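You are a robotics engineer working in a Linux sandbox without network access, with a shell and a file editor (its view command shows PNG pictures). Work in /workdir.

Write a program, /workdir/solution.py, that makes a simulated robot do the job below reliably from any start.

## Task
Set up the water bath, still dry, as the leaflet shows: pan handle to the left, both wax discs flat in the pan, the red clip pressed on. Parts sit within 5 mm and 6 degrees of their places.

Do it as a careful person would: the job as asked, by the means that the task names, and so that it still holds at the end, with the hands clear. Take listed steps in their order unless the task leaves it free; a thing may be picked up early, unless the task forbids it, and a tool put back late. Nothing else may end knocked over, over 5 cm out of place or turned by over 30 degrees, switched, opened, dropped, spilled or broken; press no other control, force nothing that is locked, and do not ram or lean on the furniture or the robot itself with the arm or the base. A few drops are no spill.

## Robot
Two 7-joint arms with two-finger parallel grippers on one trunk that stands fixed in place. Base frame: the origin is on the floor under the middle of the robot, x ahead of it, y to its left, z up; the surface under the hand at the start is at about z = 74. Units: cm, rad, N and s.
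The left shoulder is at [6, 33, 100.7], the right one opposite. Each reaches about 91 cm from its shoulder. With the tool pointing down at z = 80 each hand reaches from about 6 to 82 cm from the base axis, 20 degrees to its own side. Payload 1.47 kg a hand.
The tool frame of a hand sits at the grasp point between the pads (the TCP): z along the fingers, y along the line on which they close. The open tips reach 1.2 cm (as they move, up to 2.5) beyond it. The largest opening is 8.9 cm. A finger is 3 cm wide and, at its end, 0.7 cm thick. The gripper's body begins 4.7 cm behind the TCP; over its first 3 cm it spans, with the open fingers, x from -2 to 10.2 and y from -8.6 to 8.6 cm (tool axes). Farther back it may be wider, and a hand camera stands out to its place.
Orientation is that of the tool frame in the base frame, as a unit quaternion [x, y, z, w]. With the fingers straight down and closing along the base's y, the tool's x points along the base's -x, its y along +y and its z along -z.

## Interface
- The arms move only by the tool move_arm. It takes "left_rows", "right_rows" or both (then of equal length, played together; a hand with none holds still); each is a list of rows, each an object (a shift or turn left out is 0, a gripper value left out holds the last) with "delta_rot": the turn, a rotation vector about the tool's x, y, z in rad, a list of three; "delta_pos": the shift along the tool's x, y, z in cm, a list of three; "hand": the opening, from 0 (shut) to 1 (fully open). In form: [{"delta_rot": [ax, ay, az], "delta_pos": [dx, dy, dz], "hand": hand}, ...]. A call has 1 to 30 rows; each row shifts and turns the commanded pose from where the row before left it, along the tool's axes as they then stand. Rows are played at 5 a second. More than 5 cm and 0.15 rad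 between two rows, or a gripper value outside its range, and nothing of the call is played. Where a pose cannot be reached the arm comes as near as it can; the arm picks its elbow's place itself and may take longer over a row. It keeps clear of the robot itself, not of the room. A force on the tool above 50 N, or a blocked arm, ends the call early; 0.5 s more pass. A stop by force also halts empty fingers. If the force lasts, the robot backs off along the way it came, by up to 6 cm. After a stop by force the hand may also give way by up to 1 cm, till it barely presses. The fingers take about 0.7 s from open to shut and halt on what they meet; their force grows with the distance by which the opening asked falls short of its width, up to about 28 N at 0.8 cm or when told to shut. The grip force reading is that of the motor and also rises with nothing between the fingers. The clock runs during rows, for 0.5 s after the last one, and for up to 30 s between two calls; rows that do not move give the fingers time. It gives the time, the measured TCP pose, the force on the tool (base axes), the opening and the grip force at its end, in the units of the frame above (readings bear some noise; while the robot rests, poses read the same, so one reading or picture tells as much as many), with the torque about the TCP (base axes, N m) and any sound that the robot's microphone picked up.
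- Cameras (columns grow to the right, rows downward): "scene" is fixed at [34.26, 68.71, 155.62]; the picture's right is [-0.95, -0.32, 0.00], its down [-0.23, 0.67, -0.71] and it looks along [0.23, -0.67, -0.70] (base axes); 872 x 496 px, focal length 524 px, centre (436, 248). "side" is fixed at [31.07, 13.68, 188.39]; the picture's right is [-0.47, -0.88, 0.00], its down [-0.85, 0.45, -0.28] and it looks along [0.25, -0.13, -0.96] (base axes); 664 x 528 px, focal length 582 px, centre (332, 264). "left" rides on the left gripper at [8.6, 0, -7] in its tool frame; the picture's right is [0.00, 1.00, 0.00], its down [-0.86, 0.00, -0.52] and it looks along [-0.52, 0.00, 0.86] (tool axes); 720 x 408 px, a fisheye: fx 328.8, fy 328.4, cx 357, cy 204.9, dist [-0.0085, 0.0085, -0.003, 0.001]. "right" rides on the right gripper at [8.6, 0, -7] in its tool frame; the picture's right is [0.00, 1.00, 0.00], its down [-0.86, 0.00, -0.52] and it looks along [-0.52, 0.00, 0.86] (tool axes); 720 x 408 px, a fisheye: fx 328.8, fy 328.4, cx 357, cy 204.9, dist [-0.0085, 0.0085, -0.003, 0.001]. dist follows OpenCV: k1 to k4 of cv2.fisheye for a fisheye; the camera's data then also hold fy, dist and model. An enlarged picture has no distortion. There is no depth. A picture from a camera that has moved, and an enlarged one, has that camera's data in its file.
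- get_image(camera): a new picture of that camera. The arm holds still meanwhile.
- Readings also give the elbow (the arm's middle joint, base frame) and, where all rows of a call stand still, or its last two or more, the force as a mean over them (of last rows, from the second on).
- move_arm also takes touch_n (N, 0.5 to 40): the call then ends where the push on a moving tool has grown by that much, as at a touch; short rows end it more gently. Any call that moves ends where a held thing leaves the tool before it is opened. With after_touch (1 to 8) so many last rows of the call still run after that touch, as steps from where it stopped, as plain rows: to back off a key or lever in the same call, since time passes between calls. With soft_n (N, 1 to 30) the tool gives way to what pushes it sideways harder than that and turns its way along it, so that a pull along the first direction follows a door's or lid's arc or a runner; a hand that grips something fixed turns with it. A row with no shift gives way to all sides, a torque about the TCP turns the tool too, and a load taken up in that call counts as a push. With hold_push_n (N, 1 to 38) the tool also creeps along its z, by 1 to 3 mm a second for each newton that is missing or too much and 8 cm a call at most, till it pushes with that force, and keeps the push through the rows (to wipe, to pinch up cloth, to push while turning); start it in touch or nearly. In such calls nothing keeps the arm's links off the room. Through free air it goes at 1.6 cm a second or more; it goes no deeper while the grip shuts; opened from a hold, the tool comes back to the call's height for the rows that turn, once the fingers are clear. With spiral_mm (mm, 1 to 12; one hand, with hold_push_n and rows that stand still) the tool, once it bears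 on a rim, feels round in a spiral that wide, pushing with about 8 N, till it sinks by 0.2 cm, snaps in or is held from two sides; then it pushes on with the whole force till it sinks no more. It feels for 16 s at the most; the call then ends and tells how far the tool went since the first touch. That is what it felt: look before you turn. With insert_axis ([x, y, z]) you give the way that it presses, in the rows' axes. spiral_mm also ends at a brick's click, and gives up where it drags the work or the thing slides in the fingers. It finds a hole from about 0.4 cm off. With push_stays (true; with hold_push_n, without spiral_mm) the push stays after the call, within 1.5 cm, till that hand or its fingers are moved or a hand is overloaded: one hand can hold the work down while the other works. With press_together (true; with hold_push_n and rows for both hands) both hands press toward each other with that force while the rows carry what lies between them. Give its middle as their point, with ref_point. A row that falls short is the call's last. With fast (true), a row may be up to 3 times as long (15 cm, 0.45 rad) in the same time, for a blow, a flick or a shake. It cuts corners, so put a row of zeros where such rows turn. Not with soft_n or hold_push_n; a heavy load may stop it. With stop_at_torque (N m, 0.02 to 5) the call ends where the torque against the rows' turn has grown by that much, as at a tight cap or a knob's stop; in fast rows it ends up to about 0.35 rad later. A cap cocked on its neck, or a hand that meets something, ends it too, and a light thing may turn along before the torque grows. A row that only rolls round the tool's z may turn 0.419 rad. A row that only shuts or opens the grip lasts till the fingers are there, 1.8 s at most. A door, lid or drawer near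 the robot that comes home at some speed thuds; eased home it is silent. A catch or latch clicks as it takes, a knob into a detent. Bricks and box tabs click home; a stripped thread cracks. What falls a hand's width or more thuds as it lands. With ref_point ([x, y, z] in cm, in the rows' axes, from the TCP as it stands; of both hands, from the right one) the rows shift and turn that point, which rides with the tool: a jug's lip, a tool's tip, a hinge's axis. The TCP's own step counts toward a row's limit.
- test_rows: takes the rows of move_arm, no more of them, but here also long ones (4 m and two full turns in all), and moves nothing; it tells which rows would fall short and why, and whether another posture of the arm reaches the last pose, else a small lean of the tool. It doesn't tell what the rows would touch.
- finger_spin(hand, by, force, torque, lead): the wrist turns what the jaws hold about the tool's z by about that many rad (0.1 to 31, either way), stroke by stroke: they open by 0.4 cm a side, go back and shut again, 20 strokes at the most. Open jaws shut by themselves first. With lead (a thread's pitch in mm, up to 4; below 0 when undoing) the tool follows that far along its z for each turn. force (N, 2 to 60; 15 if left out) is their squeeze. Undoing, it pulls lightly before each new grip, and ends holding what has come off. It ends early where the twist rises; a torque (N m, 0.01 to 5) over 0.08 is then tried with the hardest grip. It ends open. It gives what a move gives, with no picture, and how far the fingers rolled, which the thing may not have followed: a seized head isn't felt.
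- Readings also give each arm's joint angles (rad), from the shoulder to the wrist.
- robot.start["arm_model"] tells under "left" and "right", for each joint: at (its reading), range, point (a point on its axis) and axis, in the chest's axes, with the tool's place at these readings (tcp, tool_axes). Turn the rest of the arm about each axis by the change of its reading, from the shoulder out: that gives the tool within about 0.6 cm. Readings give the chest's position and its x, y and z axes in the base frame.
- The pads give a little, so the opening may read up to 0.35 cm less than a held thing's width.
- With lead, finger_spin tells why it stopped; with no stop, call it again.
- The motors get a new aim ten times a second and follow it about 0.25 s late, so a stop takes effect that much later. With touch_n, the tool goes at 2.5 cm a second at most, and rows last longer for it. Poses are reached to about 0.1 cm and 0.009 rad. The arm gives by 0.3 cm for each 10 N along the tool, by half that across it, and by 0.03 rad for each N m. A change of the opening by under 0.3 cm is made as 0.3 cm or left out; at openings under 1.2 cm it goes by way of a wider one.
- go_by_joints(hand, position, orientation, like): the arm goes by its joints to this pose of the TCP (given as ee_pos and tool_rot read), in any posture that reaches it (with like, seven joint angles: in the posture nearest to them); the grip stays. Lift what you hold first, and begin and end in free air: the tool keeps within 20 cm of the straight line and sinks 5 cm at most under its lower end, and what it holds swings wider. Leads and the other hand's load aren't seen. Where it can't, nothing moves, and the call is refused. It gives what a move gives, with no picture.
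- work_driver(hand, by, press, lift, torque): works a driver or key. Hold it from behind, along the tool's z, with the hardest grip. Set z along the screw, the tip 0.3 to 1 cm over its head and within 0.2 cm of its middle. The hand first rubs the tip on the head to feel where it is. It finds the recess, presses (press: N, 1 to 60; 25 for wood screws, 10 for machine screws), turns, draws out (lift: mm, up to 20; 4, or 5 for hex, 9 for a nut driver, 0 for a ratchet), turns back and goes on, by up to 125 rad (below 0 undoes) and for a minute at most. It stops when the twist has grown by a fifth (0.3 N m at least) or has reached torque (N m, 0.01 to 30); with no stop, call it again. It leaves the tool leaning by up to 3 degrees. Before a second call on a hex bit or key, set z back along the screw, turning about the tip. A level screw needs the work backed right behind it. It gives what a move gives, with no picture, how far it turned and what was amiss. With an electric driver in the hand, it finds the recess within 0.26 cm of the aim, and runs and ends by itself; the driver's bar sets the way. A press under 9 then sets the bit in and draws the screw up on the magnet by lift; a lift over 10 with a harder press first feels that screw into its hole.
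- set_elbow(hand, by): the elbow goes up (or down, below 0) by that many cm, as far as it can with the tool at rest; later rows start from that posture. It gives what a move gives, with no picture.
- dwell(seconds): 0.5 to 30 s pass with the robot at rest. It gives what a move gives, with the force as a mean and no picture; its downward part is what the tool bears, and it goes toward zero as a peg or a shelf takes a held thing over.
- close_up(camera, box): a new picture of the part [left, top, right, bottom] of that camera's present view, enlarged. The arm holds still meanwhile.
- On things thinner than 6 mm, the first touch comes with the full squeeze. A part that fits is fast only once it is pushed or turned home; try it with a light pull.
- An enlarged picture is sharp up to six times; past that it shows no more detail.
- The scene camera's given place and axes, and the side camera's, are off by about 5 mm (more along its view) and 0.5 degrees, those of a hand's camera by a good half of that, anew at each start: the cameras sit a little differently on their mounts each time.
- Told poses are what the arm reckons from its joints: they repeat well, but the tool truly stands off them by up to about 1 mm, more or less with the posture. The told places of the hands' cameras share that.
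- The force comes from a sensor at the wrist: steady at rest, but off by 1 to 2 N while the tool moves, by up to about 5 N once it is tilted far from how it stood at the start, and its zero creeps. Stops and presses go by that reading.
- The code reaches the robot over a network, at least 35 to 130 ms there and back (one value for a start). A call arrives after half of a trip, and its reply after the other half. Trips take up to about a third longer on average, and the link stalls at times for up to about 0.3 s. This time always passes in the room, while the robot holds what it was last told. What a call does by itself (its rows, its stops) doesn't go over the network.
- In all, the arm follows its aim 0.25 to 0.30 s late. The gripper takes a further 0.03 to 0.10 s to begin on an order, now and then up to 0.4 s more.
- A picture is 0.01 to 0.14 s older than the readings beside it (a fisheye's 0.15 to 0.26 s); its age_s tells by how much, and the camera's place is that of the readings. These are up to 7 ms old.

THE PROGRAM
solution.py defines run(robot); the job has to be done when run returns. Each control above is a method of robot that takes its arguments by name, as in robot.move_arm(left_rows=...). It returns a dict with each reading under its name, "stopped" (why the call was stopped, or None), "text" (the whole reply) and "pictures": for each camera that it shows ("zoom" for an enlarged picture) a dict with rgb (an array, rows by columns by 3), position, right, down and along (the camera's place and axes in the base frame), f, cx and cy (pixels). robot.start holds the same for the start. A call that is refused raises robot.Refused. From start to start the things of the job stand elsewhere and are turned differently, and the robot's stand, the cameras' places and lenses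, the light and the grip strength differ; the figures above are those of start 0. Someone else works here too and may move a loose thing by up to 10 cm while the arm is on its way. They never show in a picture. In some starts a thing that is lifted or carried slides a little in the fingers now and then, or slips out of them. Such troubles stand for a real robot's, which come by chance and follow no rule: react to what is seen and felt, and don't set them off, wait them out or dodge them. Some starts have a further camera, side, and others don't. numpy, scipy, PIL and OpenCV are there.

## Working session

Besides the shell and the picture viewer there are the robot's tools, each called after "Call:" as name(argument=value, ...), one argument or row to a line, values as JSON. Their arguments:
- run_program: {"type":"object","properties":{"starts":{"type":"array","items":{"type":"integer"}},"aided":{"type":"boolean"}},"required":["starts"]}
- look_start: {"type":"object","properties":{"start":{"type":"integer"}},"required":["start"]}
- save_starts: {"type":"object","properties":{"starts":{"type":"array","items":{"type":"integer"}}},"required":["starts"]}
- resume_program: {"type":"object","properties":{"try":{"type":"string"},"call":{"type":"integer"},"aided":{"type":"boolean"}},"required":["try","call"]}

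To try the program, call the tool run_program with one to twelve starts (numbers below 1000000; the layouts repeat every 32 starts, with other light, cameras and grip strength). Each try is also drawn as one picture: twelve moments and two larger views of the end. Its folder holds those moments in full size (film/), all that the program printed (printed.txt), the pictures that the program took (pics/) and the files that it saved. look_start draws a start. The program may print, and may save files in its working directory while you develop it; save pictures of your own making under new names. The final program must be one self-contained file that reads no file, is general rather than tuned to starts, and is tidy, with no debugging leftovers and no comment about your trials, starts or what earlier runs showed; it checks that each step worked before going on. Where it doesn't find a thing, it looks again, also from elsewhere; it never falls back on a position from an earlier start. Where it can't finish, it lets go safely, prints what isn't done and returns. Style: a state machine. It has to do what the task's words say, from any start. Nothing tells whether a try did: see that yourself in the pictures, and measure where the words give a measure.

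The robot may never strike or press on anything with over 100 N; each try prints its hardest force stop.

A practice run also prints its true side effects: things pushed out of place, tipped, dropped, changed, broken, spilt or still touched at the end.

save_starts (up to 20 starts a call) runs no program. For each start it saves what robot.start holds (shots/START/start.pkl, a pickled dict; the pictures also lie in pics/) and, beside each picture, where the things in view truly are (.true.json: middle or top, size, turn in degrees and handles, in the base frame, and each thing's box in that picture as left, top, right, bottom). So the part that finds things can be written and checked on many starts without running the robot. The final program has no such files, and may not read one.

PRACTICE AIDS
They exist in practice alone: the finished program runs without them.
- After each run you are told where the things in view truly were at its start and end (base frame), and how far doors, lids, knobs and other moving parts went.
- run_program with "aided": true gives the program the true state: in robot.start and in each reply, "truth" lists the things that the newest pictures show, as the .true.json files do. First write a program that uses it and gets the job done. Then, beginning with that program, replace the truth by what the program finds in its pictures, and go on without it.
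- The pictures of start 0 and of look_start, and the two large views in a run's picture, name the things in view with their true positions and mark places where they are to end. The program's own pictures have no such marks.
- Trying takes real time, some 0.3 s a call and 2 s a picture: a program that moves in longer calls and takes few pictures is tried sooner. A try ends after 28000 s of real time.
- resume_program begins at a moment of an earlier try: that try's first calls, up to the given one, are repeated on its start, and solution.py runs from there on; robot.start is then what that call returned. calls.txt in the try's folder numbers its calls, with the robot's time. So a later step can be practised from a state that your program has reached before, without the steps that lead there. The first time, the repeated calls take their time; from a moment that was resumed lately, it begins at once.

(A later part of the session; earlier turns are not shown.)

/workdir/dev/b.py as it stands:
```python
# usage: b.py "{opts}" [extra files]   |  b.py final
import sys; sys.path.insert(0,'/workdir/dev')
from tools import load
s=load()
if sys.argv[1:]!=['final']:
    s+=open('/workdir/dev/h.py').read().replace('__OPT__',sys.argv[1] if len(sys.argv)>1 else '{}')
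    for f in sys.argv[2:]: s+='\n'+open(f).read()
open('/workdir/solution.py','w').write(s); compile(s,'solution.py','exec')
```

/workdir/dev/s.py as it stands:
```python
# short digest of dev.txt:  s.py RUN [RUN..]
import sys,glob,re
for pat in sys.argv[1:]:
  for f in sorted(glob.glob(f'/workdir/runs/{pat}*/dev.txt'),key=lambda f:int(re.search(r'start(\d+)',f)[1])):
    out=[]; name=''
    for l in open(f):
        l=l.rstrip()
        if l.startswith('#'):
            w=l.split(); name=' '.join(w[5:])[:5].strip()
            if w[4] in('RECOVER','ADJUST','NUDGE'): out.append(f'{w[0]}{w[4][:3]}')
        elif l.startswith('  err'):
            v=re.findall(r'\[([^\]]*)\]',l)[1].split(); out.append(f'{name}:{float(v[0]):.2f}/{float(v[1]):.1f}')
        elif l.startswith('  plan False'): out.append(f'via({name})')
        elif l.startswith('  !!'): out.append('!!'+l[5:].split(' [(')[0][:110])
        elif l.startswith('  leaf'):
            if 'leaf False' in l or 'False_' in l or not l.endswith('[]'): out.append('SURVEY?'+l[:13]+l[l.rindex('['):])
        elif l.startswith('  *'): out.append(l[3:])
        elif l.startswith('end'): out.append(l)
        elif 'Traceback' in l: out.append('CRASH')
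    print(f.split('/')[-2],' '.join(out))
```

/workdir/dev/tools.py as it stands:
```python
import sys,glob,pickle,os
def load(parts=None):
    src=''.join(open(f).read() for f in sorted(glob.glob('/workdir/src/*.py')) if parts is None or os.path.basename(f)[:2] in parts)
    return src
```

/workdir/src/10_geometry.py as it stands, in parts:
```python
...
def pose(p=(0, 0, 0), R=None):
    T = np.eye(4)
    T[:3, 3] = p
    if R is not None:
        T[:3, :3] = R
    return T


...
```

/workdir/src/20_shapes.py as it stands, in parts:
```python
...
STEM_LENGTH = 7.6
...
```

Call:
run_program(
  starts=[42,46,49],
  aided=true,
)

```text
start 42: the program ran to its end; ended at 153 s after 95 calls; force stops 0; side effects: thermometer is still touched; picture: runs/041_start42/film.png
truly, at the start (base frame, cm): enamel pot middle [67.5, 37.5, 78.3], turned -14.0 degrees; trivet middle [49.3, 37.4, 76.1], turned 42.0 degrees; steam collar middle [72.1, -32.7, 76.7], turned 131.0 degrees; melting pan middle [54.6, -41.6, 77.6], turned 94.0 degrees; wax disc middle [51.6, 18.2, 76.1], turned 100.0 degrees; wax disc middle [67.2, 18.2, 76.1], turned 160.0 degrees; dial thermometer middle [51.4, -9.7, 77.2], turned 23.0 degrees; thermometer clip middle [61.3, -8.9, 76.4], turned -88.0 degrees; wax warmer middle [62.4, 3.0, 78.2], turned -90.0 degrees; yellow work board middle [62.0, 3.0, 76.9], turned -90.0 degrees
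truly, at the end (base frame, cm): enamel pot middle [67.5, 37.5, 78.3], turned -14.0 degrees; trivet middle [49.3, 37.4, 76.1], turned 42.0 degrees; steam collar middle [72.1, -32.7, 76.7], turned 131.0 degrees; melting pan middle [54.6, -41.6, 77.6], turned 94.0 degrees; wax disc middle [51.6, 18.2, 76.1], turned 100.0 degrees; wax disc middle [67.2, 18.2, 76.1], turned 160.0 degrees; dial thermometer middle [72.6, -10.2, 86.0], turned 177.0 degrees; thermometer clip middle [61.3, -8.9, 76.4], turned -88.0 degrees; wax warmer middle [62.4, 3.0, 78.2], turned -90.0 degrees; yellow work board middle [62.0, 3.0, 76.9], turned -90.0 degrees; water bath leaflet middle [93.6, 4.4, 87.3], turned -87.0 degrees
eback (most recent call last):
  File "solution.py", line 2504, in run
    try: (experiment(JOB) if 'experiment' in globals() else JOB.run(state))
          ~~~~~~~~~~^^^^^
  File "solution.py", line 2518, in experiment
    w.measure_grip(); job.put=job.plan_put(); w.lower(job.put,2.0); w.release(job.put); D('  * released at',(inverse(sc.warmer.pose)@th.pose)[:3,3])
                                              ~~~~~~~^^^^^^^^^^^^^
  File "solution.py", line 1985, in lower
    raise Trouble(f"the {part.name} catches on its way down")
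<run_path>.Trouble: the thermometer catches on its way down

start 46: the program ran to its end; ended at 1170 s after 623 calls; force stops 0; side effects: none; picture: runs/041_start46/film.png
truly, at the start (base frame, cm): enamel pot middle [69.5, 31.5, 78.3], turned 0.0 degrees; trivet middle [45.9, 29.6, 76.1], turned 106.0 degrees; steam collar middle [69.3, -33.9, 76.7], turned -155.0 degrees; melting pan middle [52.5, -22.2, 80.4], turned -90.0 degrees; wax disc middle [45.2, 18.3, 75.8], turned 159.0 degrees; wax disc middle [63.0, 17.5, 76.1], turned -90.0 degrees; dial thermometer middle [53.1, -8.5, 77.2], turned 12.0 degrees; thermometer clip middle [61.4, -9.9, 76.4], turned -110.0 degrees; wax warmer middle [62.4, 3.0, 78.2], turned -90.0 degrees; yellow work board middle [62.0, 3.0, 76.9], turned -90.0 degrees
truly, at the end (base frame, cm): enamel pot middle [63.0, 3.0, 84.1], turned 90.0 degrees; trivet middle [62.9, 1.6, 82.3], turned -90.0 degrees; steam collar middle [62.9, 3.0, 87.8], turned -90.0 degrees; melting pan middle [63.1, 7.9, 88.2], turned -92.0 degrees; wax disc middle [62.9, 3.1, 85.9], turned 10.0 degrees; wax disc middle [62.9, 3.1, 84.3], turned 88.0 degrees; dial thermometer middle [62.8, 0.2, 91.7], turned -125.0 degrees; thermometer clip middle [62.8, -0.6, 92.8], turned -92.0 degrees
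The water bath is set up.

start 49: the program ran to its end; ended at 178 s after 104 calls; force stops 0; side effects: thermometer is still touched; picture: runs/041_start49/film.png
truly, at the start (base frame, cm): enamel pot middle [70.6, 41.9, 78.3], turned 176.0 degrees; trivet middle [52.3, 42.4, 76.1], turned -69.0 degrees; steam collar middle [71.7, -23.1, 76.7], turned -178.0 degrees; melting pan middle [51.4, -36.3, 77.7], turned 55.0 degrees; wax disc middle [47.7, 19.7, 76.1], turned 22.0 degrees; wax disc middle [65.8, 23.0, 76.1], turned 172.0 degrees; dial thermometer middle [54.2, -6.8, 77.2], turned 123.0 degrees; thermometer clip middle [67.3, -3.6, 76.4], turned -93.0 degrees; wax warmer middle [62.4, 8.0, 78.2], turned -90.0 degrees; yellow work board middle [62.0, 8.0, 76.9], turned -90.0 degrees
truly, at the end (base frame, cm): enamel pot middle [70.6, 41.9, 78.3], turned 176.0 degrees; trivet middle [52.3, 42.4, 76.1], turned -69.0 degrees; steam collar middle [71.7, -23.1, 76.7], turned -178.0 degrees; melting pan middle [51.4, -36.3, 77.7], turned 55.0 degrees; wax disc middle [47.7, 19.7, 76.1], turned 22.0 degrees; wax disc middle [65.8, 23.0, 76.1], turned 172.0 degrees; dial thermometer middle [72.8, -5.5, 86.1], turned 109.0 degrees; thermometer clip middle [67.3, -3.6, 76.4], turned -93.0 degrees; wax warmer middle [62.4, 8.0, 78.2], turned -90.0 degrees; yellow work board middle [62.0, 8.0, 76.9], turned -90.0 degrees; water bath leaflet middle [94.4, 10.5, 87.3], turned -101.0 degrees
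eback (most recent call last):
  File "solution.py", line 2504, in run
    try: (experiment(JOB) if 'experiment' in globals() else JOB.run(state))
          ~~~~~~~~~~^^^^^
  File "solution.py", line 2518, in experiment
    w.measure_grip(); job.put=job.plan_put(); w.lower(job.put,2.0); w.release(job.put); D('  * released at',(inverse(sc.warmer.pose)@th.pose)[:3,3])
                                              ~~~~~~~^^^^^^^^^^^^^
  File "solution.py", line 1985, in lower
    raise Trouble(f"the {part.name} catches on its way down")
<run_path>.Trouble: the thermometer catches on its way down
```

```bash
cd /workdir; python3 dev/s.py 041_start46 | cut -c1-600; grep -E -A1 'PLAN therm|inspect therm' runs/041_start46/dev.txt | grep -E 'plan|inspect therm' | cut -c1-190; ls runs/041_start46/*therm*.jpg
```

```text
041_start46 via(therm)  released at [13.61  9.16  8.35]  in block [13.76  9.28  7.91] 8.386126178277307e-05 via(lower) via(clip) pot:0.06/0.2 trive:0.15/0.3 colla:0.11/0.3 pan:0.14/0.5 lower:0.13/0.0 upper:0.48/0.0 #433NUD upper:0.17/0.0 clip:0.12/3.1 therm:0.21/0.0  FINAL pot:0.08/0.2 tri:0.14/0.3 col:0.11/0.2 pan:0.22/2.3 low:0.10/0.0 upp:0.21/0.0 cli:0.00/0.0 the:0.03/0.0 end #623 t1170 w1136
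  #43 inspect thermometer 0.78 [0.82 0.73] 335 d [ 0.15  0.03  0.1  -0.37 -0.08 -0.05] at [ 53.71 -11.63  77.4 ] tilt 90.7 hd 14.1
  plan False 3.0 r w0.28 g1.9 c0.0 sl19 at[52.34 -5.53 79.62] cam101 -> r w0.28 g1.0 c0.1 sl25 at[ 56.45 -14.83  79.35] cam-50
  #66 inspect thermometer 0.76 [0.68 0.85] 253 d [  4.82   2.29  -0.1    9.81 -28.03 -48.77] at [56.44 -8.5  77.36] tilt 90.2 hd -175.3
  plan True 2.8 l w3.78 g4.6 c0.7 sl25 at[56.52 -7.88 78.8 ] cam-94 -> l w3.78 g4.5 c1.6 sl65 at[ 70.99 -10.93  83.91] cam-165
  #123 inspect thermometer 0.87 [0.91 0.84] 178 d [ 0.12 -0.14 -0.44  0.22 -0.15  0.  ] at [ 72.33 -10.74  83.3 ] tilt 0.0 hd 15.0
  #556 inspect thermometer 0.86 [0.83 0.9 ] 179 d [ 0.05 -0.04  0.09  0.   -0.   -0.  ] at [ 72.34 -10.72  83.26] tilt 0.0 hd -97.1
  plan True 1.5 r w3.78 g5.4 c0.2 sl35 at[ 72.19 -11.91  84.55] cam-97 -> r w3.78 g4.5 c0.2 sl35 at[62.81 -1.15 96.35] cam-91
  #594 inspect thermometer 0.88 [0.92 0.86] 203 d [ 0.01 -0.01 -0.01  0.02 -0.4  -0.  ] at [62.72  0.23 95.02] tilt 0.0 hd -91.2
  #620 inspect thermometer 0.89 [0.91 0.87] 207 d [ 0.01  0.02  0.02 -0.   -0.   -0.  ] at [62.73  0.21 94.98] tilt 0.0 hd -92.3
runs/041_start46/v043_insp_therm.jpg
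runs/041_start46/v047_glan_therm.jpg
runs/041_start46/v054_meas_therm.jpg
runs/041_start46/v066_insp_therm.jpg
runs/041_start46/v071_glan_therm.jpg
runs/041_start46/v078_meas_therm.jpg
runs/041_start46/v082_meas_therm.jpg
runs/041_start46/v087_meas_therm.jpg
runs/041_start46/v123_insp_therm.jpg
runs/041_start46/v556_insp_therm.jpg
runs/041_start46/v560_glan_therm.jpg
runs/041_start46/v567_meas_therm.jpg
runs/041_start46/v570_meas_therm.jpg
runs/041_start46/v580_watch_therm.jpg
runs/041_start46/v594_insp_therm.jpg
runs/041_start46/v620_insp_therm.jpg
```

```bash
cd /workdir; python3 - <<'E'
import sys; sys.path.insert(0,'dev'); from ed import sub
sub('20','IN_BLOCK = [pose((13.5, 9.5, STEM_LENGTH + z)) for z in (0, 0.6, 1.2)]','IN_BLOCK = [pose((13.6, 9.4, STEM_LENGTH + z)) for z in (0.3, 0.9, 1.5)]')
E
python3 dev/b.py "{'set':{'MOST_TROUBLES':8},'faults':2}" dev/x_drop.py; rm -rf runs/00* runs/01*
```

```text
(no output)
```

Call:
run_program(
  starts=[64,65,66,67,68,70,71,72,74,76,78,81],
  aided=true,
)

```text
start 64: the program ran to its end; ended at 1212 s after 655 calls; force stops 0; side effects: none; picture: runs/042_start64/film.png
truly, at the start (base frame, cm): enamel pot middle [67.9, 28.0, 78.3], turned 167.0 degrees; trivet middle [50.5, 28.6, 76.1], turned 93.0 degrees; steam collar middle [71.1, -41.2, 76.7], turned -77.0 degrees; melting pan middle [53.5, -40.2, 80.4], turned -83.0 degrees; wax disc middle [49.2, 10.5, 76.1], turned -114.0 degrees; wax disc middle [62.2, 10.4, 76.1], turned 8.0 degrees; dial thermometer middle [54.1, -20.8, 77.2], turned 48.0 degrees; thermometer clip middle [62.6, -22.7, 76.4], turned -18.0 degrees; wax warmer middle [62.4, -7.0, 78.2], turned -90.0 degrees; yellow work board middle [62.0, -7.0, 76.9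], turned -90.0 degrees
truly, at the end (base frame, cm): enamel pot middle [63.0, -6.9, 84.1], turned 90.0 degrees; trivet middle [61.8, -6.2, 82.3], turned 150.0 degrees; steam collar middle [62.9, -6.8, 87.8], turned -90.0 degrees; melting pan middle [62.9, -1.8, 88.2], turned -90.0 degrees; wax disc middle [63.1, -6.9, 85.9], turned -116.0 degrees; wax disc middle [63.0, -6.7, 84.3], turned 87.0 degrees; dial thermometer middle [54.0, -20.2, 76.4], turned 45.0 degrees; thermometer clip middle [54.5, -17.4, 76.4], turned -132.0 degrees
carry: the left arm let it fall
carry: the right arm let it fall
pick: the fingers missed the clip
drag: the clip cannot be grasped where it lies
Not done: the clip is not in place; the thermometer is not in place

start 65: the program ran to its end; ended at 1443 s after 781 calls; force stops 0; side effects: none; picture: runs/042_start65/film.png
truly, at the start (base frame, cm): enamel pot middle [73.2, 42.2, 78.3], turned 148.0 degrees; trivet middle [51.7, 42.1, 76.1], turned 29.0 degrees; steam collar middle [73.2, -27.0, 76.7], turned -65.0 degrees; melting pan middle [52.5, -17.1, 80.4], turned -90.0 degrees; wax disc middle [55.7, 24.9, 76.1], turned -4.0 degrees; wax disc middle [63.0, 22.5, 76.1], turned -90.0 degrees; dial thermometer middle [74.0, 17.9, 77.2], turned -12.0 degrees; thermometer clip middle [74.7, -9.7, 76.4], turned 177.0 degrees; wax warmer middle [62.4, 8.0, 78.2], turned -90.0 degrees; yellow work board middle [62.0, 8.0, 76.9], turned -90.0 degrees
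truly, at the end (base frame, cm): enamel pot middle [63.0, 8.1, 84.1], turned 90.0 degrees; trivet middle [61.8, 8.6, 82.3], turned 150.0 degrees; steam collar middle [62.9, 8.0, 87.8], turned -90.0 degrees; melting pan middle [62.9, 12.8, 88.2], turned -90.0 degrees; wax disc middle [62.9, 7.9, 84.3], turned -102.0 degrees; wax disc middle [62.9, 7.9, 85.9], turned -90.0 degrees; dial thermometer middle [62.8, 5.0, 91.7], turned -26.0 degrees; thermometer clip middle [62.8, 4.2, 92.8], turned -90.0 degrees
set_down: the right arm stopped in row 8 (right hand): the held thing left the tool; the commanded pose is now the measured one
pick: the trivet is not where it was
pick: the left arm stopped in row 6 (left hand): the held thing left the tool; the commanded pose is now the measured one
carry: the left arm let it fall
carry: the right arm let it fall
carry: the left arm stopped in row 18 (left hand): the held thing left the tool; the commanded pose is now the measured one
The water bath is set up.

start 66: the program ran to its end; ended at 1702 s after 946 calls; force stops 0; side effects: none; picture: runs/042_start66/film.png
truly, at the start (base frame, cm): enamel pot middle [73.2, 41.7, 78.3], turned 170.0 degrees; trivet middle [54.0, 41.3, 76.1], turned -140.0 degrees; steam collar middle [77.2, -25.5, 76.7], turned -151.0 degrees; melting pan middle [55.0, -22.5, 80.4], turned 7.0 degrees; wax disc middle [51.3, 9.8, 76.1], turned -71.0 degrees; wax disc middle [59.9, 22.9, 76.1], turned 3.0 degrees; dial thermometer middle [74.5, 27.0, 77.2], turned 53.0 degrees; thermometer clip middle [65.2, -5.2, 76.4], turned 17.0 degrees; wax warmer middle [67.4, 8.0, 78.2], turned -90.0 degrees; yellow work board middle [67.0, 8.0, 76.9], turned -90.0 degrees
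truly, at the end (base frame, cm): enamel pot middle [68.0, 8.0, 84.1], turned 90.0 degrees; trivet middle [68.0, 6.6, 82.3], turned -90.0 degrees; steam collar middle [68.0, 8.0, 87.8], turned -90.0 degrees; melting pan middle [68.0, 12.9, 88.2], turned -90.0 degrees; wax disc middle [67.8, 8.0, 84.3], turned 33.0 degrees; wax disc middle [67.9, 8.0, 85.9], turned -41.0 degrees; dial thermometer middle [67.9, 5.2, 91.7], turned -55.0 degrees; thermometer clip middle [67.9, 4.4, 92.8], turned -91.0 degrees
pick: the right arm stopped in row 7 (right hand): the held thing left the tool; the commanded pose is now the measured one
pick: the fingers missed the pan
pick: the fingers missed the pan
pick: the fingers missed the pan
carry: the left arm let it fall
pick: the right arm stopped in row 7 (right hand): the held thing left the tool; the commanded pose is now the measured one
carry: the left arm let it fall
The water bath is set up.

start 67: the program ran to its end; ended at 1275 s after 691 calls; force stops 0; side effects: none; picture: runs/042_start67/film.png
truly, at the start (base frame, cm): enamel pot middle [75.9, 37.0, 78.3], turned -147.0 degrees; trivet middle [50.0, 41.1, 76.1], turned 138.0 degrees; steam collar middle [69.2, -33.6, 76.7], turned -180.0 degrees; melting pan middle [49.4, -25.5, 80.4], turned 17.0 degrees; wax disc middle [52.3, 16.8, 76.1], turned -63.0 degrees; wax disc middle [72.1, 16.9, 76.1], turned -61.0 degrees; dial thermometer middle [48.8, 0.2, 77.2], turned 91.0 degrees; thermometer clip middle [54.8, -7.9, 76.4], turned 7.0 degrees; wax warmer middle [62.4, 3.0, 78.2], turned -90.0 degrees; yellow work board middle [62.0, 3.0, 76.9], turned -90.0 degrees
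truly, at the end (base frame, cm): enamel pot middle [63.1, 3.0, 84.1], turned -89.0 degrees; trivet middle [61.9, 3.7, 82.3], turned 150.0 degrees; steam collar middle [63.1, 2.9, 87.8], turned -90.0 degrees; melting pan middle [63.0, 7.6, 88.2], turned -89.0 degrees; wax disc middle [63.1, 2.7, 84.3], turned 14.0 degrees; wax disc middle [62.9, 2.8, 85.9], turned -115.0 degrees; dial thermometer middle [63.1, -0.2, 91.7], turned -33.0 degrees; thermometer clip middle [63.1, -0.9, 92.8], turned -89.0 degrees
pick: the right arm let it fall
carry: the left arm let it fall
check: the clip is not where it was
The water bath is set up.

start 68: the program ran to its end; ended at 1228 s after 658 calls; force stops 0; side effects: none; picture: runs/042_start68/film.png
truly, at the start (base frame, cm): enamel pot middle [69.5, 31.5, 78.3], turned 0.0 degrees; trivet middle [53.1, 41.1, 76.1], turned -146.0 degrees; steam collar middle [70.8, -30.4, 76.7], turned -38.0 degrees; melting pan middle [52.5, -22.2, 80.4], turned -90.0 degrees; wax disc middle [45.6, 20.1, 76.0], turned -88.0 degrees; wax disc middle [65.5, 16.7, 76.1], turned 35.0 degrees; dial thermometer middle [76.9, -1.3, 77.2], turned 168.0 degrees; thermometer clip middle [60.4, -11.2, 76.4], turned -66.0 degrees; wax warmer middle [62.4, 3.0, 78.2], turned -90.0 degrees; yellow work board middle [62.0, 3.0, 76.9], turned -90.0 degrees
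truly, at the end (base frame, cm): enamel pot middle [62.9, 3.1, 84.1], turned 90.0 degrees; trivet middle [61.7, 3.8, 82.3], turned 150.0 degrees; steam collar middle [63.0, 3.1, 87.8], turned 90.0 degrees; melting pan middle [63.0, 8.1, 88.2], turned -90.0 degrees; wax disc middle [63.1, 3.0, 85.9], turned 152.0 degrees; wax disc middle [62.9, 3.2, 84.3], turned -61.0 degrees; dial thermometer middle [63.1, 0.4, 91.7], turned 14.0 degrees; thermometer clip middle [63.1, -0.5, 92.8], turned -89.0 degrees
carry: the right arm let it fall
pick: the left arm let it fall
The water bath is set up.

start 70: the program ran to its end; ended at 1513 s after 800 calls; force stops 0; side effects: none; picture: runs/042_start70/film.png
truly, at the start (base frame, cm): enamel pot middle [79.1, 47.3, 78.3], turned 92.0 degrees; trivet middle [58.0, 51.2, 76.1], turned 125.0 degrees; steam collar middle [73.3, -19.9, 76.7], turned 69.0 degrees; melting pan middle [55.4, -20.7, 80.4], turned 77.0 degrees; wax disc middle [54.0, 19.2, 76.1], turned 93.0 degrees; wax disc middle [74.5, 25.4, 76.1], turned -129.0 degrees; dial thermometer middle [70.6, 1.0, 77.2], turned -117.0 degrees; thermometer clip middle [62.8, 0.1, 76.4], turned 152.0 degrees; wax warmer middle [67.4, 13.0, 78.2], turned -90.0 degrees; yellow work board middle [67.0, 13.0, 76.9], turned -90.0 degrees
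truly, at the end (base frame, cm): enamel pot middle [68.1, 12.8, 84.1], turned 90.0 degrees; trivet middle [66.9, 13.5, 82.3], turned 150.0 degrees; steam collar middle [68.1, 13.0, 87.8], turned 90.0 degrees; melting pan middle [68.0, 17.7, 88.2], turned -89.0 degrees; wax disc middle [68.0, 12.9, 85.9], turned 128.0 degrees; wax disc middle [68.2, 12.9, 84.3], turned 169.0 degrees; dial thermometer middle [68.2, 9.9, 91.7], turned 23.0 degrees; thermometer clip middle [68.2, 9.2, 92.8], turned -89.0 degrees
carry: the left arm let it fall
pick: the lower wax disc is not where it was
pick: the right arm stopped in row 10 (right hand): the held thing left the tool; the commanded pose is now the measured one
carry: the right arm let it fall
The water bath is set up.

start 71: the program ran to its end; ended at 1128 s after 600 calls; force stops 0; side effects: none; picture: runs/042_start71/film.png
truly, at the start (base frame, cm): enamel pot middle [72.2, 32.0, 78.3], turned -43.0 degrees; trivet middle [48.2, 29.5, 76.1], turned -40.0 degrees; steam collar middle [68.4, -35.4, 76.7], turned -10.0 degrees; melting pan middle [50.4, -32.2, 80.4], turned -92.0 degrees; wax disc middle [45.1, 6.5, 75.8], turned 38.0 degrees; wax disc middle [63.0, 12.5, 76.1], turned -90.0 degrees; dial thermometer middle [54.5, 13.3, 77.2], turned -84.0 degrees; thermometer clip middle [62.0, -14.5, 76.4], turned 88.0 degrees; wax warmer middle [62.4, -2.0, 78.2], turned -90.0 degrees; yellow work board middle [62.0, -2.0, 76.9], turned -90.0 degrees
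truly, at the end (base frame, cm): enamel pot middle [62.9, -1.8, 84.1], turned -94.0 degrees; trivet middle [64.2, -1.2, 82.3], turned 28.0 degrees; steam collar middle [62.9, -1.9, 87.8], turned -92.0 degrees; melting pan middle [63.0, 3.2, 88.2], turned -90.0 degrees; wax disc middle [62.9, -1.9, 85.9], turned 121.0 degrees; wax disc middle [63.0, -1.8, 84.3], turned 105.0 degrees; dial thermometer middle [63.0, -4.4, 91.7], turned -161.0 degrees; thermometer clip middle [63.0, -5.4, 92.8], turned -91.0 degrees
carry: the right arm let it fall
carry: the right arm let it fall
The water bath is set up.

start 72: the program ran to its end; ended at 1175 s after 660 calls; force stops 0; side effects: none; picture: runs/042_start72/film.png
truly, at the start (base frame, cm): enamel pot middle [71.5, 37.6, 78.3], turned 65.0 degrees; trivet middle [49.2, 40.6, 76.1], turned 27.0 degrees; steam collar middle [69.0, -25.5, 76.7], turned -90.0 degrees; melting pan middle [52.5, -22.2, 80.4], turned -90.0 degrees; wax disc middle [56.4, 18.1, 76.1], turned -5.0 degrees; wax disc middle [68.9, 15.9, 76.1], turned -173.0 degrees; dial thermometer middle [49.6, -7.7, 77.2], turned 105.0 degrees; thermometer clip middle [77.4, -9.0, 76.4], turned 92.0 degrees; wax warmer middle [62.4, 3.0, 78.2], turned -90.0 degrees; yellow work board middle [62.0, 3.0, 76.9], turned -90.0 degrees
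truly, at the end (base frame, cm): enamel pot middle [63.0, 3.1, 84.1], turned 90.0 degrees; trivet middle [61.9, 3.7, 82.3], turned 150.0 degrees; steam collar middle [63.1, 3.1, 87.8], turned -90.0 degrees; melting pan middle [63.2, 7.8, 88.2], turned -90.0 degrees; wax disc middle [63.1, 3.0, 84.3], turned -53.0 degrees; wax disc middle [63.1, 2.9, 85.9], turned 28.0 degrees; dial thermometer middle [63.1, 0.0, 91.7], turned -179.0 degrees; thermometer clip middle [63.1, -0.8, 92.8], turned -91.0 degrees
carry: the left arm let it fall
choose: the upper wax disc is not in sight
carry: the left arm let it fall
The water bath is set up.

start 74: the program ran to its end; ended at 1066 s after 577 calls; force stops 0; side effects: none; picture: runs/042_start74/film.png
truly, at the start (base frame, cm): enamel pot middle [67.5, 37.5, 78.3], turned -14.0 degrees; trivet middle [49.3, 37.4, 76.1], turned 42.0 degrees; steam collar middle [72.1, -32.7, 76.7], turned 131.0 degrees; melting pan middle [54.6, -41.6, 77.6], turned 94.0 degrees; wax disc middle [51.6, 18.2, 76.1], turned 100.0 degrees; wax disc middle [67.2, 18.2, 76.1], turned 160.0 degrees; dial thermometer middle [51.4, -9.7, 77.2], turned 23.0 degrees; thermometer clip middle [61.3, -8.9, 76.4], turned -88.0 degrees; wax warmer middle [62.4, 3.0, 78.2], turned -90.0 degrees; yellow work board middle [62.0, 3.0, 76.9], turned -90.0 degrees
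truly, at the end (base frame, cm): enamel pot middle [63.0, 3.0, 84.1], turned 89.0 degrees; trivet middle [63.0, 1.6, 82.3], turned -90.0 degrees; steam collar middle [63.0, 3.2, 87.8], turned -90.0 degrees; melting pan middle [63.0, 8.3, 88.2], turned -92.0 degrees; wax disc middle [62.8, 3.4, 84.3], turned -9.0 degrees; wax disc middle [62.8, 3.4, 85.9], turned -36.0 degrees; dial thermometer middle [62.7, 0.6, 91.7], turned -176.0 degrees; thermometer clip middle [62.7, -0.3, 92.8], turned -92.0 degrees
carry: the left arm let it fall
carry: the left arm let it fall
The water bath is set up.

start 76: the program ran to its end; ended at 1170 s after 643 calls; force stops 0; side effects: none; picture: runs/042_start76/film.png
truly, at the start (base frame, cm): enamel pot middle [65.3, 34.9, 78.3], turned -151.0 degrees; trivet middle [44.1, 30.1, 75.7], turned 139.0 degrees; steam collar middle [71.5, -37.5, 76.7], turned 7.0 degrees; melting pan middle [51.6, -30.8, 80.4], turned -58.0 degrees; wax disc middle [51.5, 9.5, 76.1], turned 92.0 degrees; wax disc middle [63.0, 12.5, 76.1], turned -90.0 degrees; dial thermometer middle [73.1, -17.4, 77.2], turned 102.0 degrees; thermometer clip middle [60.9, -16.0, 76.4], turned -127.0 degrees; wax warmer middle [62.4, -2.0, 78.2], turned -90.0 degrees; yellow work board middle [62.0, -2.0, 76.9], turned -90.0 degrees
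truly, at the end (base frame, cm): enamel pot middle [63.0, -2.1, 84.1], turned 90.0 degrees; trivet middle [61.8, -1.4, 82.3], turned 150.0 degrees; steam collar middle [63.1, -2.0, 87.8], turned 90.0 degrees; melting pan middle [63.1, 3.1, 88.2], turned -91.0 degrees; wax disc middle [63.3, -1.8, 84.3], turned 111.0 degrees; wax disc middle [62.9, -1.8, 85.9], turned -33.0 degrees; dial thermometer middle [63.0, -4.6, 91.7], turned 133.0 degrees; thermometer clip middle [63.0, -5.5, 92.8], turned -91.0 degrees
pick: the upper wax disc is not where it was
carry: the right arm let it fall
carry: the left arm let it fall
The water bath is set up.

start 78: the program ran to its end; ended at 1542 s after 872 calls; force stops 0; side effects: none; picture: runs/042_start78/film.png
truly, at the start (base frame, cm): enamel pot middle [69.5, 31.5, 78.3], turned 0.0 degrees; trivet middle [45.9, 29.6, 76.1], turned 106.0 degrees; steam collar middle [69.3, -33.9, 76.7], turned -155.0 degrees; melting pan middle [52.5, -22.2, 80.4], turned -90.0 degrees; wax disc middle [45.2, 18.3, 75.8], turned 159.0 degrees; wax disc middle [63.0, 17.5, 76.1], turned -90.0 degrees; dial thermometer middle [53.1, -8.5, 77.2], turned 12.0 degrees; thermometer clip middle [61.4, -9.9, 76.4], turned -110.0 degrees; wax warmer middle [62.4, 3.0, 78.2], turned -90.0 degrees
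truly, at the end (base frame, cm): enamel pot middle [63.0, 3.1, 84.1], turned 90.0 degrees; trivet middle [61.9, 3.8, 82.3], turned 150.0 degrees; steam collar middle [63.0, 3.1, 87.8], turned -89.0 degrees; melting pan middle [62.9, 7.6, 88.2], turned -88.0 degrees; wax disc middle [63.1, 2.6, 85.9], turned 14.0 degrees; wax disc middle [63.2, 2.6, 84.3], turned -128.0 degrees; dial thermometer middle [63.2, -0.1, 91.7], turned -99.0 degrees; thermometer clip middle [63.2, -0.9, 92.8], turned -88.0 degrees
carry: the left arm let it fall
check: the clip is not where it was
carry: the left arm let it fall
place: the clip catches on its way down
The water bath is set up.

start 81: the program ran to its end; ended at 836 s after 554 calls; force stops 0; side effects: none; picture: runs/042_start81/film.png
truly, at the start (base frame, cm): enamel pot middle [70.6, 41.9, 78.3], turned 176.0 degrees; trivet middle [52.3, 42.4, 76.1], turned -69.0 degrees; steam collar middle [71.7, -23.1, 76.7], turned -178.0 degrees; melting pan middle [51.4, -36.3, 77.7], turned 55.0 degrees; wax disc middle [47.7, 19.7, 76.1], turned 22.0 degrees; wax disc middle [65.8, 23.0, 76.1], turned 172.0 degrees; dial thermometer middle [54.2, -6.8, 77.2], turned 123.0 degrees; thermometer clip middle [67.3, -3.6, 76.4], turned -93.0 degrees; wax warmer middle [62.4, 8.0, 78.2], turned -90.0 degrees; yellow work board middle [62.0, 8.0, 76.9], turned -90.0 degrees
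truly, at the end (base frame, cm): enamel pot middle [62.9, 8.4, 84.1], turned -89.0 degrees; trivet middle [52.3, 42.4, 76.1], turned -69.0 degrees; steam collar middle [71.7, -23.1, 76.7], turned -178.0 degrees; melting pan middle [51.4, -36.3, 77.7], turned 55.0 degrees; wax disc middle [47.7, 19.7, 76.1], turned 22.0 degrees; wax disc middle [65.8, 23.0, 76.1], turned 172.0 degrees; dial thermometer middle [54.3, -11.8, 77.2], turned -44.0 degrees; thermometer clip middle [67.3, -3.6, 76.4], turned -93.0 degrees
survey: the warmer is not where it was
Not done: the pot is not in place; the trivet is not in place; the collar is not in place; the pan is not in place; the lower wax disc is not in place; the upper wax disc is not in place; the clip is not in place; the thermometer is not in place
```

```bash
cd /workdir; python3 dev/s.py 042 | sed -E "s/the commanded pose is now //g; s/the (right|left) arm stopped in row ([0-9]+) \((right|left) hand\): the held thing left the tool; [a-z ]*/SLIP\2 /g; s/Trouble\('the (left|right) arm let it fall'\)//g; s/np.float64//g" | cut -c1-900
```

```text
042_start64  FAULTS [('pot', 7), ('clip', 20)] via(clip)  DROP pot [-32.   5.   5.] !! #80REC pot:0.11/0.3 trive:0.05/0.1 colla:0.09/0.2 pan:0.15/0.2 lower:0.28/0.0 upper:0.76/0.0 #316NUD upper:0.29/0.0 #330NUD upper:0.26/0.0  DROP clip [13. -6. 13.] !! #362REC via(clip) !!Lost('the fingers missed the clip') #473REC !!Trouble('the clip cannot be grasped where it lies') #537REC  FINAL pot:0.11/0.3 tri:0.05/0.2 col:0.15/0.2 pan:0.16/0.1 low:0.12/0.0 upp:0.18/0.0 cli:NO the:NO end #655 t1212 w1363
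042_start65  FAULTS [('pan', 17), ('clip', 24)] via(upper) via(clip) !!Trouble('SLIP8 #82REC via(therm) pot:0.05/0.1 !!Lost('the trivet is not where it was') #169REC !!Trouble('SLIP6 #211REC trive:0.14/0.1 colla:0.13/0.1  DROP pan [19. -7.  8.] !! #340REC pan:0.11/0.1 lower:0.14/0.0 upper:0.09/0.0  DROP clip [ 8.  1. 18.] !! #491REC via(clip) !!Trouble('SLIP18 #576REC clip:0.08/4.1 therm:0.05/1.3  FINAL pot:0.03/0.0 tri:0.15/0.1 col:0.13/0.2 pan:0.15/0.5 low:0.09/0.0 upp:0.09/0.0 cli:0.00/0.0 the:0.01/1.3 end #781 t1443 w1577
042_start66  FAULTS [('clip', 16), ('therm', 11)] via(therm) pot:0.11/0.3 trive:0.03/0.1 !!Trouble('SLIP7 #160REC colla:0.13/0.0 !!Lost('the fingers missed the pan') #252REC !!Lost('the fingers missed the pan') #298REC !!Lost('the fingers missed the pan') #343REC pan:0.10/0.1 lower:0.16/0.0 upper:0.75/0.0 #478NUD upper:0.14/0.0  DROP clip [ 9. -6. 13.] !! #518REC via(clip) !!Trouble('SLIP7 #577REC via(clip) via(clip) via(clip) clip:0.10/0.3  DROP therm [-20.   3.  11.] !! #805REC therm:0.05/0.0  FINAL pot:0.19/0.3 tri:0.05/0.0 col:0.09/0.1 pan:0.07/0.5 low:0.14/0.0 upp:0.19/0.0 cli:0.00/0.0 the:0.06/0.9 end #946 t1702 w1740
042_start67  FAULTS [('pan', 3), ('clip', 26)] via(therm) pot:0.15/0.3 trive:0.09/0.1 colla:0.06/0.1  DROP pan [27. -9.  3.] !! #200REC pan:0.10/0.2 lower:0.16/0.0 upper:0.24/0.0  DROP clip [ 5.  0. 21.] !! #362REC via(clip) via(clip) !!Lost('the clip is not where it was') #472REC clip:0.19/1.2 therm:0.37/0.0  FINAL pot:0.13/0.3 tri:0.08/0.1 col:0.13/0.1 pan:0.26/0.7 low:0.21/0.0 upp:0.25/0.0 cli:0.00/0.0 the:0.10/0.0 end #691 t1275 w1475
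042_start68  FAULTS [('therm', 5), ('clip', 24)] via(lower) via(therm) pot:0.19/0.2 trive:0.13/0.4 colla:0.13/0.3 pan:0.11/0.5 lower:0.38/0.0 upper:0.68/0.0 #306NUD upper:0.70/0.0 #323NUD upper:0.23/0.0  DROP clip [ 5. -0. 21.] !! #365REC via(clip) clip:0.19/3.0  DROP therm [-34.  -8.   6.] !! #538REC therm:0.26/0.0  FINAL pot:0.32/0.2 tri:0.10/0.4 col:0.07/0.4 pan:0.24/0.3 low:0.22/0.0 upp:0.19/0.0 cli:0.00/0.0 the:0.04/0.0 end #658 t1228 w1381
042_start70  FAULTS [('pan', 27), ('clip', 20)] via(upper) via(therm) pot:0.15/0.3 trive:0.13/0.0 colla:0.13/0.0  DROP pan [ 6. -2. 15.] !! #225REC #259ADJ pan:0.10/0.3 !!Lost('the lower wax disc is not where it was') #331REC lower:0.29/0.0 upper:0.32/0.0 #432NUD upper:0.11/0.0 !!Trouble('SLIP10 #468REC  DROP clip [ 9. -9.  9.] !! #532REC via(clip) via(clip) clip:0.11/2.4 therm:0.18/1.9  FINAL pot:0.12/0.3 tri:0.15/0.0 col:0.11/0.0 pan:0.19/1.4 low:0.15/0.0 upp:0.08/0.0 cli:0.00/0.0 the:0.11/1.7 end #800 t1513 w1641
042_start71  FAULTS [('colla', 16), ('pan', 27)] via(lower) pot:0.16/0.4 trive:0.05/0.2  DROP colla [20.  5.  9.] !! #155REC colla:0.11/0.0  DROP pan [18. -6. 11.] !! #247REC pan:0.05/0.5 lower:0.91/0.0 upper:0.39/0.0 #387NUD upper:0.33/0.0 #400NUD upper:0.36/0.0 #413NUD upper:0.23/0.0 clip:0.14/4.2 therm:0.25/0.9  FINAL pot:0.22/0.4 tri:0.06/0.3 col:0.11/1.7 pan:0.28/0.2 low:0.37/0.0 upp:0.23/0.0 cli:0.00/0.0 the:0.12/0.9 end #600 t1128 w1310
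042_start72  FAULTS [('pot', 25), ('therm', 14)] via(clip) via(therm)  DROP pot [-16.   4.   6.] !! #104REC SURVEY?  leaf True c['upper wax disc'] pot:0.10/0.6 trive:0.10/0.3 colla:0.16/0.0 pan:0.18/0.9 lower:0.21/0.0 !!Lost('the upper wax disc is not in sight') #329REC upper:0.34/0.0 #405NUD upper:0.06/0.0 clip:0.16/0.8  DROP therm [-28.  -3.  11.] !! #534REC therm:0.19/0.0  FINAL pot:0.14/0.6 tri:0.08/0.3 col:0.15/0.1 pan:0.21/0.5 low:0.12/0.0 upp:0.13/0.0 cli:0.00/0.0 the:0.10/0.0 end #660 t1175 w1336
042_start74  FAULTS [('pot', 28), ('lower', 16)]  DROP pot [-7.  2.  9.] !! #58REC SURVEY?  leaf True c['upper wax disc'] pot:0.10/0.5 trive:0.11/0.0 colla:0.18/0.1 pan:0.06/0.3  DROP lower [-9. -7. 14.] !! #272REC lower:0.82/0.0 upper:0.56/0.0 #382NUD upper:0.89/0.0 #395NUD upper:0.16/0.0 clip:0.11/0.0 therm:0.38/0.0  FINAL pot:0.15/0.5 tri:0.11/0.0 col:0.24/0.2 pan:0.38/2.1 low:0.19/0.0 upp:0.29/0.0 cli:0.00/0.0 the:0.03/0.0 end #577 t1066 w1271
042_start76  FAULTS [('upper', 16), ('lower', 27)] via(upper) !!Lost('the upper wax disc is not where it was') #56REC pot:0.19/0.5 trive:0.08/0.3 colla:0.11/0.3 pan:0.08/0.5  DROP lower [-1. -1. 18.] !! #257REC via(therm) lower:1.00/0.0  DROP upper [-11.   7.  15.] !! #345REC upper:0.49/0.0 #423NUD upper:1.11/0.0 #440NUD upper:0.23/0.0 #457NUD upper:0.24/0.0 clip:0.06/1.1 therm:0.34/0.0  FINAL pot:0.14/0.5 tri:0.10/0.3 col:0.13/0.2 pan:0.27/0.6 low:0.22/0.0 upp:0.20/0.0 cli:0.00/0.0 the:0.02/0.0 end #643 t1170 w1357
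042_start78  FAULTS [('lower', 22), ('clip', 17)] via(lower) via(clip) pot:0.19/0.3 trive:0.20/0.1 colla:0.12/0.5 pan:0.11/0.3  DROP lower [-7. -5. 16.] !! #259REC lower:0.36/0.0 upper:0.59/0.0 #362NUD upper:0.31/0.0 #377NUD upper:0.24/0.0 #390NUD !!Lost('the clip is not where it was') #398REC  DROP clip [16. -6. 12.] !! #463REC via(clip) !!Trouble('the clip catches on its way down') #624REC clip:0.15/0.9 therm:0.22/1.4 #829NUD upper:0.42/0.0 #844NUD  FINAL pot:0.27/0.3 tri:0.14/0.1 col:0.11/0.3 pan:0.18/1.7 low:0.35/0.0 upp:0.32/0.0 cli:0.00/0.0 the:0.08/0.0 end #872 t1542 w1773
042_start81  FAULTS [('pan', 26), ('clip', 15)] !!Lost('the warmer is not where it was') #45REC via(therm)  FINAL pot:NO tri:NO col:NO pan:NO low:NO upp:NO cli:NO the:NO end #554 t836 w1046
```

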